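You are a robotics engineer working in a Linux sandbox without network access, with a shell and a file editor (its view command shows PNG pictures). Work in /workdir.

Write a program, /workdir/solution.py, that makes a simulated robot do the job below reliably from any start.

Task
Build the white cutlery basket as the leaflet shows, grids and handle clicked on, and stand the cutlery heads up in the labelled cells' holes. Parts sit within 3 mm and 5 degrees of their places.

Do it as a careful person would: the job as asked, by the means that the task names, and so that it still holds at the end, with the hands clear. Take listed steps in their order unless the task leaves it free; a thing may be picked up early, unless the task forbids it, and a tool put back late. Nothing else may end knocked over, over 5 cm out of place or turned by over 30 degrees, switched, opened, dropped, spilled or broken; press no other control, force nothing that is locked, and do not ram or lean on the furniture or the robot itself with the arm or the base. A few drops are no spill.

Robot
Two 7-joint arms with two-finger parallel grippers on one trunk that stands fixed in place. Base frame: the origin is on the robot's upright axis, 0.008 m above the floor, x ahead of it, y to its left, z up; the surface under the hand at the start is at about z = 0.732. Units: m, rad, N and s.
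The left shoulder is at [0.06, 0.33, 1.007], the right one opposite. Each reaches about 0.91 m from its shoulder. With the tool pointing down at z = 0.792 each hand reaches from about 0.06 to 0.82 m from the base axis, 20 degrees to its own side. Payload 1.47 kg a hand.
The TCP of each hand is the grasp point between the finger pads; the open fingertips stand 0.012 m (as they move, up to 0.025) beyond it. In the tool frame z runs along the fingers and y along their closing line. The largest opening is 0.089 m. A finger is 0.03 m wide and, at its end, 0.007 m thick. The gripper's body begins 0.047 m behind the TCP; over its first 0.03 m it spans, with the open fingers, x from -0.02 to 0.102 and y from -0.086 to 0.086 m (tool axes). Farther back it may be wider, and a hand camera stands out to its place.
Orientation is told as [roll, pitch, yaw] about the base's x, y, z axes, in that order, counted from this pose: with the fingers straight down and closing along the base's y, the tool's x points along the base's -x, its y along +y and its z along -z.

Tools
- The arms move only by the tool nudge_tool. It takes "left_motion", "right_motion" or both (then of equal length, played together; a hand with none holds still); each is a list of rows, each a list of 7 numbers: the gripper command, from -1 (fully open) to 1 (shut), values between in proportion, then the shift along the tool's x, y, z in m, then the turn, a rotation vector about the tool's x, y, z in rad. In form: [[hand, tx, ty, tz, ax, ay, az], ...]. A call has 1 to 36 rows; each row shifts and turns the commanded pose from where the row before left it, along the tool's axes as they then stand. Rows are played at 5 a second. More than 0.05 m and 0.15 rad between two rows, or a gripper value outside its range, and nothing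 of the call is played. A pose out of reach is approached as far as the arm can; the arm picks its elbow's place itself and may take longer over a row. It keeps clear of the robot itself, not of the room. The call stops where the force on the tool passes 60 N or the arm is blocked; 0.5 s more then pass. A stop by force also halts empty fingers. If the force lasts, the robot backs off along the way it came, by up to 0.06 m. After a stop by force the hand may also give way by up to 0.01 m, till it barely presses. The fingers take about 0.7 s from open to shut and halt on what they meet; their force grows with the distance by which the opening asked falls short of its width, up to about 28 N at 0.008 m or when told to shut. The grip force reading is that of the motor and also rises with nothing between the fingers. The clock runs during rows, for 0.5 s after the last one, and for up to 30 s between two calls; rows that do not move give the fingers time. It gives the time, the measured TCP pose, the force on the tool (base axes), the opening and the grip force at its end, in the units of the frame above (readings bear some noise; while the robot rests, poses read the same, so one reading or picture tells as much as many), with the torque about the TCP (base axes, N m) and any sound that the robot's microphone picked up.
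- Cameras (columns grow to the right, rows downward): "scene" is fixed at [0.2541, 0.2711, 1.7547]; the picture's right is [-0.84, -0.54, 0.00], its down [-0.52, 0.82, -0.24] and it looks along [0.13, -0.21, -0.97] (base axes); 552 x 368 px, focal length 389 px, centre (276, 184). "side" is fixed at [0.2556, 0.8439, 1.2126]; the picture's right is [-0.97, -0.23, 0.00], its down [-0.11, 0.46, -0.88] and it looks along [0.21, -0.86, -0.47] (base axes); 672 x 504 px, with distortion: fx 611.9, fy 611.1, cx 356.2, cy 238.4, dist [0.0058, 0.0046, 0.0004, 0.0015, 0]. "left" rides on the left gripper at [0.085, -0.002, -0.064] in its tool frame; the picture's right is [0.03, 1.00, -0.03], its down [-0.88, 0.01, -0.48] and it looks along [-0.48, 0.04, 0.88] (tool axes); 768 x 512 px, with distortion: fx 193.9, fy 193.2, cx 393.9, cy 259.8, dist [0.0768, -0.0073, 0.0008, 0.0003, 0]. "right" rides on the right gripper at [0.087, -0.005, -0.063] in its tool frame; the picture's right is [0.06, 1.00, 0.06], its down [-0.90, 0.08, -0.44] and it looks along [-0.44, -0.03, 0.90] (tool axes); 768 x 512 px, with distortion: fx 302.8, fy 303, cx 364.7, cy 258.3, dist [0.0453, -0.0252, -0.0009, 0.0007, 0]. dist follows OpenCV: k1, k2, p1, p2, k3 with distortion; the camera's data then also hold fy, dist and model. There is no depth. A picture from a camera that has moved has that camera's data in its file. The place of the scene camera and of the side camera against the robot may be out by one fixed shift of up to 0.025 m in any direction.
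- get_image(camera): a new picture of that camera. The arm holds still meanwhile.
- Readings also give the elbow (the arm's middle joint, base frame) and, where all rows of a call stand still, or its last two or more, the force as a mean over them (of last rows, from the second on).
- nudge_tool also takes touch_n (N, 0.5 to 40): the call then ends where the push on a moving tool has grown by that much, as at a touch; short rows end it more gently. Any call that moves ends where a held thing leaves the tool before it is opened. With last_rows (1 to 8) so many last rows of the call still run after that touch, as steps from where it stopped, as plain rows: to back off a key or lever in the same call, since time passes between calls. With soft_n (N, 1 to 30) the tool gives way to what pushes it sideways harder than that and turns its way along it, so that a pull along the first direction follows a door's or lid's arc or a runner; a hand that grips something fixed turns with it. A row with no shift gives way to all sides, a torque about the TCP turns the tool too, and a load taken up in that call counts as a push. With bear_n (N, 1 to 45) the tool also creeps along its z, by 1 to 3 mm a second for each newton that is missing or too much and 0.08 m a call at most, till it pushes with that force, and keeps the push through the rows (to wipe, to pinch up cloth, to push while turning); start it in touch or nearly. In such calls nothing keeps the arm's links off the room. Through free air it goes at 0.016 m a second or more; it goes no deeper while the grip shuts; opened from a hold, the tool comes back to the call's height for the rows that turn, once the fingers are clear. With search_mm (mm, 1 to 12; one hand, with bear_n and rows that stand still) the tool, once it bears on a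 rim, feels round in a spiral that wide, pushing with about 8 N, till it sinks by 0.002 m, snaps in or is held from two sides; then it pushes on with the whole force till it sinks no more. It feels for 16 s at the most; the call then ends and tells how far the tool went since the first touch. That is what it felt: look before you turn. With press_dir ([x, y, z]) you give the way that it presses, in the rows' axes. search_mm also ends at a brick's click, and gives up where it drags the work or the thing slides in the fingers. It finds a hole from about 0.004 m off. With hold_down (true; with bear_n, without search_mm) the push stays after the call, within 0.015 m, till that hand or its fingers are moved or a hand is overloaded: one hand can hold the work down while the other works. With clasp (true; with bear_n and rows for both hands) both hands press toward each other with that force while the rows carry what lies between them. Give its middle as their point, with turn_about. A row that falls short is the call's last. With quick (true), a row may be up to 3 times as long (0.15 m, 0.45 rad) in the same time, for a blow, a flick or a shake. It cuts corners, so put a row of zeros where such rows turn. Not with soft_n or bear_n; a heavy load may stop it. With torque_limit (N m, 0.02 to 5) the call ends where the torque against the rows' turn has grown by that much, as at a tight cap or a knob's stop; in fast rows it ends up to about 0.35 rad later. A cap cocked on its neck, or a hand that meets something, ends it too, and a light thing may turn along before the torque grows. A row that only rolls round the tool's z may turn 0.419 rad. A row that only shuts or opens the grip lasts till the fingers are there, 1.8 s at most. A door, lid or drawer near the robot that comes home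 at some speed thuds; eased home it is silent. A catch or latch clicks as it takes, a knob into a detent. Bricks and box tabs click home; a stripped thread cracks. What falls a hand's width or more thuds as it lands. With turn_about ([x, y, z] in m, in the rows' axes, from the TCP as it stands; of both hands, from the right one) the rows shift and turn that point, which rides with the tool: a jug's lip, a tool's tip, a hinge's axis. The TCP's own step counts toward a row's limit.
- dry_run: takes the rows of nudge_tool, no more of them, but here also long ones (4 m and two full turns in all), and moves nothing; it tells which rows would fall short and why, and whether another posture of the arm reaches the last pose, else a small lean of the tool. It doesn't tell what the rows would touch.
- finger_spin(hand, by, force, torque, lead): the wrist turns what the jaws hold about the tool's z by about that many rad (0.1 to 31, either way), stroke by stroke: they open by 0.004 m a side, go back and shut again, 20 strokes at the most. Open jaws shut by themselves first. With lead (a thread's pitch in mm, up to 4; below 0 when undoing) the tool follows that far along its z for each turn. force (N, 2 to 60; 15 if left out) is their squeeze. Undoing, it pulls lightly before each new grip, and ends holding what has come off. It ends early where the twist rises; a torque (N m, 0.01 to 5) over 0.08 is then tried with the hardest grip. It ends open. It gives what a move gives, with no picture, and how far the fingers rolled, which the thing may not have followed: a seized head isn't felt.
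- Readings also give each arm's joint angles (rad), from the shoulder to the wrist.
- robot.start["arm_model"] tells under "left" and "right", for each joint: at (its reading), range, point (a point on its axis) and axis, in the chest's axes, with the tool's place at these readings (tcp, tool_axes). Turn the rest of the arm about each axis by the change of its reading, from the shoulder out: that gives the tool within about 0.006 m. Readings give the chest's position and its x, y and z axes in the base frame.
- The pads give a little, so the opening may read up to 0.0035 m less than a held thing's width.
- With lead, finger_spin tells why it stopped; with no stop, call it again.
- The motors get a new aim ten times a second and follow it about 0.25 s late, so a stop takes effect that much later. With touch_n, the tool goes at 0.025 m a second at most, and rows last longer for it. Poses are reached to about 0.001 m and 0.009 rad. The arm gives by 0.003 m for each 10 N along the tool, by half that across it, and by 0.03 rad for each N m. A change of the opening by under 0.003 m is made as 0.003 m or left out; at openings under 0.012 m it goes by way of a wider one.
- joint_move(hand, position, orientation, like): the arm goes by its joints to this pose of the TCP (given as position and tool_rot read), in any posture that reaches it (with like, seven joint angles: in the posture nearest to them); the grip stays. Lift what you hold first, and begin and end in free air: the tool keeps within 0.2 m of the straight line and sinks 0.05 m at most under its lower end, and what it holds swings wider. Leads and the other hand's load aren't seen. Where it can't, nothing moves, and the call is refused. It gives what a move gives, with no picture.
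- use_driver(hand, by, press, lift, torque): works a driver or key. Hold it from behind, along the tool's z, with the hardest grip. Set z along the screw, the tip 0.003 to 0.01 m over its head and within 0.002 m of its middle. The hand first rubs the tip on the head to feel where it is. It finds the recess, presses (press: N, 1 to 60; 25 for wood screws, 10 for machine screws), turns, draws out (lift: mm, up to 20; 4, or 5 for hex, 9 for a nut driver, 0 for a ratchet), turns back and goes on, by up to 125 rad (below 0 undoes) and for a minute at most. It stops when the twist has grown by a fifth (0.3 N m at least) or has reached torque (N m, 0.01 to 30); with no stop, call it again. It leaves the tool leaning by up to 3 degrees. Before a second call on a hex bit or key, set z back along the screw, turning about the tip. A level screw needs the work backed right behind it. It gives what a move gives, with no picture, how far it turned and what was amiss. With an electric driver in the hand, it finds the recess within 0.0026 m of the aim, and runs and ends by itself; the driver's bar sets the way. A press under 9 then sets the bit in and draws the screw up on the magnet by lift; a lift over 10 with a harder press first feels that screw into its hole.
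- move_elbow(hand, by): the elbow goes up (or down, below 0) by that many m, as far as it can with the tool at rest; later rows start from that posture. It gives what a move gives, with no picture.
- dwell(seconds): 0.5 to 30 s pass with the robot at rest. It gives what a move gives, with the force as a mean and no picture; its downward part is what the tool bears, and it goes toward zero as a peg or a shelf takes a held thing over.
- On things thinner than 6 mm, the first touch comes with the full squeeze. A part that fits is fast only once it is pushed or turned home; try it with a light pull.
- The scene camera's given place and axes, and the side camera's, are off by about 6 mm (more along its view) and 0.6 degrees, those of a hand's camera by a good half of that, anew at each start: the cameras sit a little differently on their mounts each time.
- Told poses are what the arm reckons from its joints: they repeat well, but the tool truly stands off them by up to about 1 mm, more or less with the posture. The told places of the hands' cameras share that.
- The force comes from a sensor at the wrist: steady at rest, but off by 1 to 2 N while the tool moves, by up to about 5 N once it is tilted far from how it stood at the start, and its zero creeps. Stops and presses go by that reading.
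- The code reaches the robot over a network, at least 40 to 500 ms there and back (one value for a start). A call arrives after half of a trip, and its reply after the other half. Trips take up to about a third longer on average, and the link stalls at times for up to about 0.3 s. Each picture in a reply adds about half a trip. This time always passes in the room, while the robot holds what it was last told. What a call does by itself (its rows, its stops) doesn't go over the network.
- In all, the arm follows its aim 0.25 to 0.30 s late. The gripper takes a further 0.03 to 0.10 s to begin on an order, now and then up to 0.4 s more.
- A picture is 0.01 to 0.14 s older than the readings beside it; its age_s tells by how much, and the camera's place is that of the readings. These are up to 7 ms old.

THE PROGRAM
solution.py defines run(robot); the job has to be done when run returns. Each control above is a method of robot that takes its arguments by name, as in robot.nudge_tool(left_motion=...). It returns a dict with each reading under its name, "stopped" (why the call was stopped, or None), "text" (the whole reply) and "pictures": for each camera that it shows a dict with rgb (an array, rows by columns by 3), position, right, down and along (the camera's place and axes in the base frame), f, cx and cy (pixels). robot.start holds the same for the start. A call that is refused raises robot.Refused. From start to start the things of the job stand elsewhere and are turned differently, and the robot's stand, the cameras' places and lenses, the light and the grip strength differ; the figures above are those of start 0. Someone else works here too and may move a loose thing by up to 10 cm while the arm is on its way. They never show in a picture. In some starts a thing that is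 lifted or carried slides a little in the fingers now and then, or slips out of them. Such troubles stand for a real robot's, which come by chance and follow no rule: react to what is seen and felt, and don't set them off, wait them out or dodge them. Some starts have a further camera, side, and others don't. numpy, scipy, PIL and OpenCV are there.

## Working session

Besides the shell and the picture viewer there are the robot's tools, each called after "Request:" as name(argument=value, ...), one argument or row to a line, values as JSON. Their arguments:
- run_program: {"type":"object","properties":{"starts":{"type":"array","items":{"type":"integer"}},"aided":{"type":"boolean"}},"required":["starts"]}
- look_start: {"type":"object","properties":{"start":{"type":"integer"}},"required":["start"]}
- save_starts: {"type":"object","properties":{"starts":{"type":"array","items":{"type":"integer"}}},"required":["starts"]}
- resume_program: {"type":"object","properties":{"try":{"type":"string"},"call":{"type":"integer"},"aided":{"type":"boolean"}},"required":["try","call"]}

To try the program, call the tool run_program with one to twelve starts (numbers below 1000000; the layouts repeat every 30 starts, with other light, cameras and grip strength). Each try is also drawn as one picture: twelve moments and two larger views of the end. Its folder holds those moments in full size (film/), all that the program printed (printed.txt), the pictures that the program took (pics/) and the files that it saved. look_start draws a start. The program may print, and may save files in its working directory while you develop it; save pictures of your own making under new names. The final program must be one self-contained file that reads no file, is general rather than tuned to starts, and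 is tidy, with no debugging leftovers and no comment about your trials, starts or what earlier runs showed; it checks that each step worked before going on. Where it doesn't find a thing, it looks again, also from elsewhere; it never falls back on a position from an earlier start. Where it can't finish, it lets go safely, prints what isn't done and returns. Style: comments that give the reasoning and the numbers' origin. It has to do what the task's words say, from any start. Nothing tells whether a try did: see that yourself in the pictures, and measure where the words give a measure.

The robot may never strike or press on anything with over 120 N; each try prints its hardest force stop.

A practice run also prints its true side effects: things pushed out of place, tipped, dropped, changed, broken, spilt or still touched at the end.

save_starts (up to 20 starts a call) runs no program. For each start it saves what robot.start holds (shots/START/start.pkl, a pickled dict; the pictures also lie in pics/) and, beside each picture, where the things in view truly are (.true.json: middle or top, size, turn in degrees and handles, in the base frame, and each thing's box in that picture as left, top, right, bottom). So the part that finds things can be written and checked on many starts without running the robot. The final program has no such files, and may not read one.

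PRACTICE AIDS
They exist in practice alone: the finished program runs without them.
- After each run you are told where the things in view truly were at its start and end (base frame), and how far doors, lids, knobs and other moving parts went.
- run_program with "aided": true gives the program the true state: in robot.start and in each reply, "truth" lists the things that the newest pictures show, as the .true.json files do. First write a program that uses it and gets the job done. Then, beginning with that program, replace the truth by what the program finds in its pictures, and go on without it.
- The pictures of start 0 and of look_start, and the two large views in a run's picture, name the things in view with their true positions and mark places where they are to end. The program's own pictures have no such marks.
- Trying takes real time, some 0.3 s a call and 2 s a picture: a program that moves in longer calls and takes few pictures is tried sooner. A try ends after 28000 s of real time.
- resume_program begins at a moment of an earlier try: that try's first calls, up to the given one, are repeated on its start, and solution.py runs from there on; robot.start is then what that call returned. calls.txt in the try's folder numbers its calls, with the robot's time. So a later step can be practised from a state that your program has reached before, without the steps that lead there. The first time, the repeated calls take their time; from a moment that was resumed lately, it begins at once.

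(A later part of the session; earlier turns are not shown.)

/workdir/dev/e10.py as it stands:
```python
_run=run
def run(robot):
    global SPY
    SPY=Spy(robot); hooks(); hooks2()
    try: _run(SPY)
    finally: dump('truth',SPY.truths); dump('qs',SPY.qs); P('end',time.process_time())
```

```bash
cd /workdir && ls src dev runs | head -200 && wc -l src/*.py
```

```text
dev:
c003.pkl
c2.py
common.py
e1.py
e10.py
e11.py
e12.py
e13.py
e2.py
e20.py
e21.py
e3.py
e4.py
e5.py
e6.py
e7.py
e8.py
e9.py
fin.sh
k0.py
k1.py
k2.py
layouts.py
lib0.py
lib1.py
lib2.py
mk.sh
mont.py
ortho0.py
par.sh
rs.sh
spy.py
sub.py
t1.py
t10.py
t11.py
t12.py
t13.py
t14.py
t15.py
t16.py
t17.py
t18.py
t19.py
t2.py
t20.py
t21.py
t22.py
t23.py
t24.py
t25.py
t26.py
t27.py
t28.py
t29.py
t3.py
t30.py
t31.py
t32.py
t4.py
t40.py
t41.py
t42.py
t43.py
t44.py
t45.py
t46.py
t47.py
t48.py
t49.py
t5.py
t50.py
t51.py
t52.py
t53.py
t54.py
t55.py
t56.py
t57.py
t58.py
t59.py
t6.py
t60.py
t61.py
t62.py
t63.py
t64.py
t65.py
t66.py
t67.py
t68.py
t69.py
t7.py
t70.py
t8.py
t9.py
th.py
tr.sh

runs:
003_start0
005_start0
005_start9
006_start9
007_start1
007_start11
007_start18
007_start24
007_start27
007_start9
008_start0
009_start0
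010_start0
011_start0
012_start9
013_start0
013_start1
013_start11
013_start12
013_start13
013_start16
013_start21
013_start24
013_start27
013_start7
014_start12
015_start12
016_start12
017_start12
018_start12
019_start0
019_start12
019_start9
020_start12
021_start12
022_start9
023_start0
023_start12
024_start13
024_start21
024_start25
024_start9
025_start13
026_start13
027_start9
028_start9
029_start1
029_start11
029_start13
029_start2
029_start21
029_start25
029_start3
029_start7
030_start9
031_start9
032_start10
032_start14
032_start15
032_start17
032_start19
032_start20
032_start4
032_start5
032_start6
032_start8
033_start14
033_start20
033_start22
033_start23
033_start26
033_start6
034_start20
035_start1
035_start15
035_start28
035_start29
035_start44
035_start9
036_start0
036_start10
036_start11
036_start13
036_start2
036_start3
036_start7
036_start8
037_start0
037_start10
037_start13
037_start2
037_start7
037_start9
038_start301
038_start304
038_start309
038_start314
038_start320
038_start325
   124 src/a_base.py
    61 src/b_kin.py
   357 src/c_shapes.py
   229 src/d_view.py
    98 src/e_basket.py
   312 src/f_scene.py
   139 src/g_arm.py
   239 src/h_rig.py
   148 src/i_plan.py
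   220 src/j_fit.py
   351 src/k_job.py
  2278 total
```

```bash
cd /workdir && cat dev/rs.sh dev/mk.sh dev/fin.sh dev/tr.sh; tail -40 solution.py
```

```text
# rs.sh run call count : build a solution that resumes a job
(cat src/*.py dev/spy.py dev/e13.py; echo "JOB='$(ls /workdir/runs/$1*/st/$2_job.pkl)'; COUNT=${3:-12}") > solution.py; tail -1 solution.py
cat src/*.py dev/spy.py dev/e10.py > solution.py && python3 -c "import solution" && rm -rf __pycache__
cat src/*.py > solution.py && python3 -c "import solution" && rm -rf __pycache__ && wc solution.py
# tr.sh rundir : condensed trace
grep -v " reg \|gauge\|steer\|lower\|let_go\| press\|fetched\|heard\| post\| park\| insert\|touch" $1/trace.txt | cut -c1-${2:-170} | uniq -f2 -c | sed 's/^ *1 //'
        D=s.arm.held@s.grip.T; P('gauge',st(s),'slid',(D[:3,3]*1000).round(1),np.degrees(rotvec(D)).round(1),pq(max(C,key=lambda c:share(c[2][1]))[2][1]),len(C),'cpu',t)
    wrapm(Transfer,'gauge',lambda s:(C.clear(),globals().__setitem__('TR',s)),g1)
    def r0(S,views,*a,**k): S._b=S.basket; S._t=[v.told for v in views]; dump('reg',(S,views,globals().get('TR')))
    wrapm(Scene,'register',r0,lambda r,t,S,views,*a,**k:P(' reg',pq(r.reshape(len(views),-1,2).sum(1)),((S.basket-S._b)[:3,3]*1000).round(2),*[((v.told-T)[:3,3]*1000).round(1) for v,T in zip(views[:2],S._t)]))
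    for n in ('steer','lower','insert','let_go'): wrapm(Transfer,n,after=lambda r,t,s,*a,n=n:P(' '+n,st(s),'' if r is None else r))
    def f1(r,t,s): P('fetched gap %.1f/%.1f'%(s.arm.gap*1000,s.grip.width*1000),*['%s %s %s;'%(sh.colour[0],pq(c[-1]),((B-A)[:3,3]*1000).round(1) if len(c)>1 or i==0 else '') for i,(sh,A,(B,c)) in enumerate(C)])
    wrapm(Transfer,'fetch',lambda s:C.clear(),f1)
    def pw(r,t,s):
        if t>0.01: e=apply(inv(s.goal),(s.watcher.tool@s.watcher.mount)[:3,3]); P(' post',bool(s.post),(e*1000).round(),'cpu',t)
    wrapm(Transfer,'post_watcher',after=pw)
    wrapm(Rig,'park',lambda r,a:P(' park',a.name))
    def pr(a,point,lowest,free):
        a.L=[]; m=a.move
        def mv(*p,**k): r=m(*p,**k); a.L.append('%.1f%s%s'%((apply(a.tool,point)[2]-lowest)*1000,(a.force-free).round(),'*'*a.heard_snap)); return r
        a.move=mv
    wrapm(Arm,'press',pr,lambda r,t,a,*p:(P(' press',*a.L),vars(a).pop('move')))
    wrapm(Trouble,'__init__',lambda e,m:P('TROUBLE',m,*['%s %s;'%(sh.colour,pq(c)) for sh,A,(B,c) in C[-2:]]))
    wrapm(Scene,'search',lambda S,v,w:dump('search',(S,v,w)),lambda r,t,S,v,w:P('search',len(v),{k.name:n for k,n in w.items()},'->',len(S.parts),'cpu',t))
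    wrapm(Job,'fill',lambda j,*s:dump('job',j))
    wrapm(Job,'square',after=lambda r,t,j,s:P('square',r,GAPS[-1:]))
    wrapm(Arm,'set_gap',after=lambda r,t,a,g:g==0 and GAPS.append(round(a.gap*1000,1)))
    wrapm(Job,'push_home',after=lambda r,t,j,s:P('push_home',s.kind.name,r))
    def loc(r,t,j,s,*a):
        D=inv(j.scene.basket@s.place)@s.part.T; ts=[t for n,x in SPY.truths[-2:] for t in x if t['name'].split()[-1]==s.kind.name]; q=min(ts,key=lambda t:norm(np.array(t['centre'])-s.part.middle)) if ts else None
        P('locate',s.kind.name,((apply(D,EZ*s.kind.guided)-EZ*s.kind.guided)*1000).round(1),np.degrees(rotvec(D)).round(1),pq(max(C,key=lambda c:share(c[2][1]))[2][1]),q and ('true',q.get('tilt'),round((q['yaw']+180-np.degrees(rotvec(j.scene.basket)[2]))%180-90)),'cpu',t)
    wrapm(Job,'locate',lambda j,s,*a:(C.clear(),globals().__setitem__('TR',s)),loc)
    wrapm(None,'plan_drag',after=lambda r,t,*a:P('DRAG',*((r[0].name,r[1].T[:3,2],r[2]*1000) if r else ['none']),'cpu',t))
    wrapm(None,'plan_finish',after=lambda r,t,*a:P(' finish',*((r[0].name,r[1].cost,r[1].width*1000) if r else ['none']),'cpu',t))
def run(robot):
    global SPY
    SPY=Spy(robot); hooks(); hooks2(); j=undump(JOB); SPY.n=int(os.path.basename(JOB)[:3])
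    for a,b in zip(j.scene.kinds,kit(j.scene.unit/MM)): a.__dict__=b.__dict__
    for s in j.seats: s.__dict__.setdefault('flaw',None)
    try:
        for seat in [s for s in j.seats if not (s.part and s.part.seated)][:COUNT]: persist(functools.partial(j.fill,seat,[]),8)
        if all(s.part for s in j.seats): print('jolted',[s.kind.name for s in j.jolted(j.seats)],[s.flaw for s in j.seats if s.flaw])
    except Trouble as e: print('STOP',e)
    finally: dump('truth',SPY.truths); P('end')
    j.clear_hands()
JOB='/workdir/runs/052_start345/st/269_job.pkl'; COUNT=2
```

Request:
resume_program(
  try="052_start345",
  call=269,
  aided=true,
)

```text
start 345: the program ran to its end; ended at 723 s after 106 calls; force stops 0; side effects: none; picture: runs/054_start345/film.png
truly, at the start (base frame, m): grey divider middle [0.53, 0.212, 0.789], turned -95.0 degrees; grey divider middle [0.526, 0.17, 0.789], turned -95.0 degrees; blue fork middle [0.484, -0.161, 0.768], turned -95.0 degrees; blue fork middle [0.474, -0.267, 0.768], turned -95.0 degrees; red spoon middle [0.469, -0.302, 0.768], turned -95.0 degrees; red spoon middle [0.479, -0.196, 0.768], turned -95.0 degrees; yellow teaspoon middle [0.452, -0.229, 0.768], turned -96.0 degrees; yellow teaspoon middle [0.452, -0.337, 0.768], turned -95.0 degrees; teal grid middle [0.371, 0.257, 0.756], turned -91.0 degrees; teal grid middle [0.381, 0.157, 0.76], turned -60.0 degrees; teal grid middle [0.554, 0.31, 0.76], turned -69.0 degrees; teal handle middle [0.641, 0.229, 0.8], turned -163.0 degrees; white cutlery basket middle [0.555, -0.003, 0.791], turned -95.0 degrees; cutlery basket board middle [0.511, 0.001, 0.756], turned -95.0 degrees; basket leaflet middle [0.839, -0.089, 0.873], turned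 -102.0 degrees
truly, at the end (base frame, m): grey divider middle [0.545, -0.044, 0.793], turned -95.0 degrees; grey divider middle [0.552, 0.039, 0.793], turned 84.0 degrees; blue fork middle [0.484, -0.161, 0.768], turned -95.0 degrees; blue fork middle [0.474, -0.267, 0.768], turned -95.0 degrees; red spoon middle [0.469, -0.302, 0.768], turned -95.0 degrees; red spoon middle [0.479, -0.196, 0.768], turned -95.0 degrees; yellow teaspoon middle [0.452, -0.229, 0.768], turned -96.0 degrees; yellow teaspoon middle [0.452, -0.337, 0.768], turned -95.0 degrees; teal grid middle [0.541, -0.085, 0.834], turned -95.0 degrees; teal grid middle [0.549, -0.002, 0.834], turned -95.0 degrees; teal grid middle [0.556, 0.08, 0.834], turned 85.0 degrees; teal handle middle [0.641, 0.229, 0.8], turned -163.0 degrees; white cutlery basket middle [0.556, -0.003, 0.791], turned -95.0 degrees; cutlery basket board middle [0.511, 0.001, 0.756], turned -95.0 degrees
Trying again: the grid is not in its place.
```

```bash
cd /workdir && cat src/k_job.py
```

```text
# ----------------------------------------------------------------------------------------------
# The job
# ----------------------------------------------------------------------------------------------

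# The grey dividers are sought last, when all that may hide them or look like them is known.
NUMBERS = {"grid": 3, "handle": 1, "fork": 2, "spoon": 2, "teaspoon": 2, "divider": 2}


class Seat:
    def __init__(self, kind, place):
        self.kind, self.place = kind, pose(np.array(place) * kind.shape.unit)
        self.part, self.clicked, self.flaw, self.finishes_tried = None, False, None, []
        self.goals = [Goal(self.place @ twin, [self.place @ step @ twin for step in kind.entry],
                           kind.mouth, kind.guided - MM) for twin in kind.twins[:2]]

    def misfit(self, part, basket):
        """How far the part is over this seat, and how far off the way into it."""
        over = part.middle[2] - apply(basket @ self.place, self.kind.middle)[2]
        return over, norm((part.middle - apply(basket @ self.place, self.kind.middle))[:2])

    def askew(self, basket):
        """How the part is turned against this seat, as a rotation vector in degrees."""
        return np.degrees(rotvec(inv(basket @ self.place) @ self.part.T))

    def holds(self, part, basket, within):
        return max(np.abs(self.misfit(part, basket))) < within


class Job:
    def __init__(self, robot):
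        self.rig = Rig(robot)
        self.scene, self.seats = None, []

    def overview(self):
        """Pictures from high up that show the whole board, and the basket's rough pose in them."""
        views = []
        for ahead, lean in ((0.42, 0.4), (0.5, 0.6), (0.33, 0.3)):
            for arm in self.rig.arms:
                T = hand_pose(arm.linkage.shoulder * [1, 0.7, 1] + [ahead, 0.05, 0.11], 0, lean)
                stance = self.rig.space(arm).stance(arm, T)
                if stance:
                    arm.swing(T, stance.joints)
            views += [self.rig.picture(arm) for arm in self.rig.arms]
            score, guess = find_board(views, 0.75)
            if score > 0.4:
                return views, guess
        raise Trouble("the board was not found")

    def zone_views(self, arm, middle):
        """Pictures of a patch of the board from the left, the right, above and the front."""
        side = 1 if arm is self.rig.left else -1
        return self.rig.look(arm, middle[None], [(side * 1.3, 0.5, 0.29), (0, 0, 0.3), (-side * 1.4, 0.6, 0.28),
                                                 (0, 0.7, 0.28)])

    def survey(self):
        rig = self.rig
        far, guess = self.overview()
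        rig.scene, close = Scene(guess, 1.0), []
        for arm, side in ((rig.right, -1), (rig.left, 1)):
            close += rig.look(arm, rig.scene.point([[0, 0, RIM[2]]]),
                              [(side * 1.5, 0.6, 0.24), (0, 0, 0.19), (0, 0.65, 0.2), (-side * 1.4, 0.6, 0.25)])
            far += self.zone_views(arm, rig.scene.point([-50, side * 260, 20]))
            rig.park(arm)
        basket, scale, quality = calibrate(close, far, guess)
        if quality < FOUND:
            raise Trouble("the basket's rim was not found")
        rig.scene = self.scene = Scene(basket, scale)
        self.scene.learn_colours(close + far)
        self.scene.search(close + far, self.missing())
        self.scene.lost += list(self.scene.point([(-80, 220, 20), (-80, -260, 20)]))  # for what is still missing
        divider, grid, handle = self.scene.kinds[:3]
        # The leaflet's order. The grids go on from the left, so that the next gap faces the watcher.
        self.seats = ([Seat(divider, (0, y, FLOOR)) for y in (SLOT_Y, -SLOT_Y)]
                      + [Seat(grid, (0, y, RIM[2] - PLUG)) for y in (CELL_Y, 0, -CELL_Y)]
                      + [Seat(handle, (SOCKET[0], 0, HANDLE_SEAT))]
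                      + [Seat(kind, (0, y + hole, FLOOR)) for kind, y in self.scene.read_labels(close)
                         for hole in (HOLE_Y, -HOLE_Y)])

    def missing(self):
        kinds = {kind.name: kind for kind in self.scene.kinds}
        wanted = collections.Counter({kinds[name]: number for name, number in NUMBERS.items()})
        return wanted - collections.Counter(part.kind for part in self.scene.parts)

    def loose(self, kind=None):
        return [part for part in self.scene.parts if not part.seated and kind in (None, part.kind)]

    def find_basket(self):
        """Find the basket anew, near its last place or by the board."""
        scene = self.scene
        views = [view for arm in self.rig.arms for view in self.zone_views(arm, scene.point([0, 0, RIM[2]]))]
        for guess in (scene.basket, find_board(views, scene.basket[2, 3])[1]):
            last = scene.basket
            scene.move_basket(guess)
            scene.sure = share(scene.register(views, *WIDE_SEARCH)) > FOUND
            if scene.sure:
                return
            scene.move_basket(last)
        raise Trouble("the basket was not found again")

    def find_parts(self, kind):
        """Look for lost parts where they were last, then all over till there is one of this kind."""
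        scene = self.scene
        zones = list(scene.point([(-50, 260, 20), (-50, -260, 20), (-130, 0, 20), (60, 90, 20), (60, -90, 20)]))
        while self.missing() and (scene.lost or zones and not self.loose(kind)):
            middle = (scene.lost or zones).pop(0)
            zones.sort(key=lambda zone: norm(zone - middle))
            views = self.zone_views(self.rig.left if middle[1] > 0 else self.rig.right, middle)
            if len(views) > 1:
                scene.search(views, self.missing())
        scene.lost.clear()
        if not self.loose(kind):
            raise Trouble(f"no {kind.name} was found")

    def plan_detour(self, parts, failed):
        """A plan that lays one of the parts where it is easier to take, or moves what hems it in."""
        def distance(other):
            return min(norm(other.middle - part.middle) for part in parts)

        for part in sorted(self.loose(), key=distance):
            for rest in part.kind.rests if distance(part) < 0.12 else ():
                if plan := plan_transfer(self.rig, [part], lay_bys(self.scene, part, rest), failed):
                    return plan
        for part in parts:
            self.drag_clear(part)
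        for part in parts:
            self.scene.lose(part)
        raise Trouble(f"there is no way to take the {parts[0].kind.name} as it lay")

    def drag_clear(self, part):
        """The open hand has no room right beside the basket, but shut fingers can draw a part away from there."""
        if not (plan := plan_drag(self.rig, part)):
            return
        arm, over, way = plan
        self.rig.park(self.rig.other(arm))
        arm.set_gap(0)
        self.rig.travel_over(arm, over)
        if arm.feel(over.T) and not arm.feel(raised(over.T, -HOVER - 0.003), force=3, speed=0.012):
            # 4 N are enough for the pads to hold, and far from the 10 N that slide the board.
            arm.move(pose(way) @ arm.aim, speed=0.03, bear_n=4, press_dir=(-over.T[2, :3]).tolist())
            part.T = pose(way) @ part.T
        arm.move(raised(arm.aim, 0.03), speed=0.05)

    def carry(self, seat, failed):
        """Put a part into the seat. True if it was felt or heard to go home."""
        self.find_parts(seat.kind)
        for part in self.loose(seat.kind):
            if not seat.kind.snaps and seat.holds(part, self.scene.basket, 0.008):  # it was only lost from sight
                seat.part = part
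                return False
        for _ in range(4):
            # One that has fallen onto the basket goes first, for it may be in the way of the others.
            parts = list(filter(self.scene.is_on_basket, self.loose(seat.kind))) or self.loose(seat.kind)
            direct = plan_transfer(self.rig, parts, seat.goals, failed)
            plan = direct or self.plan_detour(parts, failed)
            transfer = Transfer(self.rig, plan)
            try:
                transfer.fetch()
                if direct:
                    home, seat.part = transfer.deliver(), transfer.part
                    return home
                transfer.set_down()
            except Trouble:
                failed.append(plan)
                transfer.give_back()
                if direct and seat.misfit(transfer.part, self.scene.basket)[1] < 0.006:
                    # It left the hand right over its seat, so it may be in it.
                    seat.part, seat.clicked = transfer.part, seat.kind.snaps and plan.arm.heard_snap
                else:
                    self.scene.lose(transfer.part)
                raise
        raise Trouble(f"no {seat.kind.name} can be taken to its place")

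    def vacate(self, seat, seen=False):
        if seat.clicked:  # it is fast, so pulling at it would lift the basket
            seat.flaw = "has clicked but was not seen in its place"
            return
        if not seen:
            self.scene.lose(seat.part)
        seat.part = None
        raise Trouble(f"the {seat.kind.name} is not in its place")

    def locate(self, seat, views=()):
        """Find the part at its seat in both cameras or, failing that, from other places."""
        scene, kind, part, pivot = self.scene, seat.kind, seat.part, shift(z=seat.kind.guided)
        if kind.head:  # it stands on its flat foot, or else it leans by 7 degrees against the hole's edge
            leans = [np.eye(4)] + [turn(rot(EZ * angle) @ EX, 0.12) for angle in spaced(np.pi, 0.8)]
            starts = [lean @ turn(EZ, yaw) for lean in leans for yaw in (0, 0.5, -0.5, 1, -1, 1.5)]
        else:
            starts = [shift(z=height) for height in np.arange(0, kind.guided + 0.004, 0.005)]
        views = list(views) or [self.rig.picture(arm) for arm in self.rig.arms]
        for arm in (None, *self.rig.arms):
            views += self.rig.look(arm, part.middle[None] + 0.05 * EZ, [(0.6, 0.9, 0.2)]) if arm else []
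            scene.follow(views)
            place = scene.basket @ seat.place
            # Seen edge-on, a head can't be told from the grid's slits.
            facing = [view for view in views
                      if not kind.head or abs(unit(apply(inv(place @ pivot), view.T[:3, 3]))[0]) > 0.2]
            fits = [fit_pose(kind.whole, place @ pivot @ start @ inv(pivot), facing, scene.bodies(part), (5, 3, 1.5, 1),
                             (0.001, 0.001, 0.002, 0.05, 0.05, 0.3), pivot) for start in starts if facing]
            if fits := [(T, share(counts)) for T, counts in fits if share(counts) > FOUND]:
                # Of many leaning starts one fits well by chance, so a lean has to fit clearly better.
                part.T = max(fits, key=lambda fit: fit[1] - 0.7 * norm(fit[0][:2, 2]))[0]
                return
        self.vacate(seat)

    def come_over(self, seat, mouth):
        """Bring a hand near the part in its seat; returns what plan_finish does."""
        plan = plan_finish(self.rig, seat.part, seat.place, mouth, seat.finishes_tried)
        if not plan:
            raise Trouble(f"no hand can get at the {seat.kind.name} in its place")
        arm, grip, hover = plan
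        seat.finishes_tried.append(grip)
        self.rig.make_room(arm, hover, self.scene.basket @ seat.place @ grip.T, grip.width)
        self.rig.travel_over(arm, hover)
        arm.set_gap(grip.width)
        return plan

    def push_home(self, seat):
        """Push on the part with shut fingers; True if it clicks or, for a divider, is felt at its seat's height."""
        place, (over, _) = self.scene.basket @ seat.place, seat.misfit(seat.part, self.scene.basket)
        arm, push, hover = self.come_over(seat, max(0, over))
        free, arm.heard_snap, point = arm.force, False, EZ * fingertip(0)
        arm.feel(hover.T)
        touched = not arm.feel(raised(place @ push.T, -0.006), speed=0.015)
        level, depth = (apply(T, point)[2] for T in (place @ push.T, arm.tool))
        if touched and seat.kind.snaps:
            arm.press(point, level - 0.004, free)
        arm.move(hover.T, speed=0.05)
        return arm.heard_snap if seat.kind.snaps else abs(depth - level) < 0.0035

    def square(self, seat):
        """Pinch a piece of cutlery and stand it upright; True if the pads lay flat on its head."""
        place, flat = self.scene.basket @ seat.place, False
        arm, grip, hover = self.come_over(seat, 0.04)
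        hole, closing, turned = EZ * seat.kind.guided, grip.T[:3, 1], np.radians(seat.askew(self.scene.basket)[2])
        # The pads take out a lean toward them; one along them has to be followed.
        lean = np.cross(EZ, seat.part.T[:3, 2] @ place[:3, :3]) @ closing
        leaning = place @ about(hole, turn(closing, lean * (abs(lean) > 0.06)))
        # They also turn a head by themselves, whereas a piece held by its handle is turned by the wrist.
        by_head = abs(closing[0]) > 0.9
        follow, reach = (0, 0) if by_head else (np.clip(turned, -0.35, 0.35), ROD_REACH)
        start = leaning @ turn(EZ, follow) @ grip.T
        if arm.move(hover.T, speed=0.1) and arm.feel(start, start @ shift(z=reach)):
            arm.set_gap(0)
            # A head that is turned by 60 degrees or more jams between the pads; then the wrist helps.
            twist = 0.3 * np.sign(turned) * (by_head and arm.gap > 0.012)
            righted = arm.feel(place @ turn(EZ, -twist) @ grip.T @ shift(z=reach), speed=0.015)
            flat = righted and 0.0003 < arm.gap < 0.008  # the heads are 3 to 6 mm deep
            arm.set_gap(grip.width)
        arm.move(arm.aim @ shift(z=-reach), hover.T, speed=0.05)
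        self.rig.face(arm, apply(place, [hole]), (0, 0.9, 0.2))  # from above, its camera sees the head edge-on
        return flat

    def is_upright(self, seat, turned, views=()):
        """Whether the piece is seen to lean by under 4 degrees, and to be turned by less than this many."""
        self.locate(seat, views)
        off = seat.askew(self.scene.basket)
        return norm(off[:2]) < 4 and abs(off[2]) < turned

    def stand_upright(self, seat):
        """A piece that drops into its hole may spin or tip, so square it till it is seen to be right.

        The cameras tell a head's turn to 2 to 4 degrees; flat pads set it to within 1 degree.
        """
        self.locate(seat)
        for _ in range(8):
            flat = False
            with contextlib.suppress(Trouble):
                flat = self.square(seat)
            if self.is_upright(seat, 20 if flat else 3):
                return
        seat.flaw = "stands askew in its hole"

    def click_home(self, seat):
        """Push on the part till it has been heard to click; failing that, it has to be put in anew.

        A grid with an edge caught on a divider leans by 3 degrees; the cameras tell that to 1.5 degrees.
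        """
        self.locate(seat)
        for _ in range(2):
            is_in = seat.holds(seat.part, self.scene.basket, seat.kind.guided + MM)
            if not seat.clicked and is_in and norm(seat.askew(self.scene.basket)) < 2.2:
                seat.clicked = self.push_home(seat)
                self.locate(seat)
        if not (seat.clicked and seat.holds(seat.part, self.scene.basket, 0.003)):
            self.vacate(seat, seen=True)

    def fill(self, seat, failed):
        seat.flaw = None
        if not self.scene.sure:
            self.find_basket()
        home = not seat.part and self.carry(seat, failed)
        if seat.kind.head:
            self.stand_upright(seat)
        elif seat.kind.snaps:
            seat.clicked |= home
            self.click_home(seat)
        elif not home and not self.push_home(seat):  # a divider is hidden in its slot, so only touch tells
            self.vacate(seat)
        seat.part.T, seat.part.seated = self.scene.basket @ seat.place, True

    def jolted(self, worked):
        """The seats whose cutlery has been tipped or turned by the work on these others, up to two holes away."""
        seats = [seat for seat in self.seats if seat.kind.head and not seat.flaw
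                 and any(0 < apart(seat.place, other.place)[0] < 0.1 for other in worked)]
        for arm, side in ((self.rig.left, 1), (self.rig.right, -1)):
            self.rig.face(arm, self.scene.point([[0, 30 * side, 130]]), (-0.5 * side, 0.9, 0.24))
        views = [self.rig.picture(arm) for arm in self.rig.arms]
        for seat in seats:
            seat.flaw = "was not seen to stand upright"
            with contextlib.suppress(Trouble):
                if self.is_upright(seat, 10, views):
                    seat.flaw = None
        return [seat for seat in seats if seat.flaw]

    def do(self):
        persist(self.survey, 3)
        seats = self.seats
        for _ in range(3):
            for seat in seats:
                persist(functools.partial(self.fill, seat, []), 10)
            if not (seats := self.jolted(seats)):
                return

    def clear_hands(self):
        for arm in sorted(self.rig.arms, key=lambda arm: -arm.tool[2, 3]):
            with contextlib.suppress(Trouble):
                self.rig.park(arm)


def persist(step, attempts):
    for _ in range(attempts - 1):
        try:
            return step()
        except Trouble as trouble:
            print(f"Trying again: {trouble}.")
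    return step()


def run(robot):
    job, flaws = Job(robot), []
    try:
        job.do()
    except (Trouble, robot.Refused) as trouble:
        left = [seat.kind.name for seat in job.seats if not (seat.part and seat.part.seated)] if job.seats else NUMBERS
        flaws.append(f"{trouble}; not fitted: {', '.join(left)}")
    job.clear_hands()
    flaws += [f"a {seat.kind.name} {seat.flaw}" for seat in job.seats if seat.flaw]
    print(f"Not done: {'; '.join(flaws)}." if flaws else "The basket is built and the cutlery stands in it.")
```

```bash
cd /workdir && bash dev/tr.sh runs/054_start345 | head -60; cp -r src old/src11; bash dev/mk.sh; wc solution.py
```

```text
271 0s locate grid [-0.7 -3.4  2.5] [-3.   0.5 -0.1] 94:159/84:167 ('true', 3, 0) cpu 0.27
271 0s TROUBLE the grid is not in its place teal 93:159/84:167; teal 94:159/84:167;
271 0s PLAN grid right cost 0.0 at [-0.8 -3.5 76. ] tilt3 yaw-5 open 78.53 to [ 0.   0.  73.5] tilt0 yaw-5 h 0.0 cpu 0.13
318 607s locate grid [ 0.1 -0.4 -0.3] [-0.1 -0.3 -0. ] 93:98/89:150 ('true', 0, 0) cpu 0.25
318 607s PLAN grid left cost 0.31 at [-198.1  241.9   -2.9] tilt18 yaw179 open 66.53 to [  0.  -82.7  73.5] tilt0 yaw175 h 0.0 cpu 1.44
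363 699s locate grid [ 0.4 -0.   0.3] [ 0.2 -0.3  0.3] 95:131/81:153 ('true', 0, 0) cpu 0.28
363 699s end
  2372  15394 124890 solution.py
```

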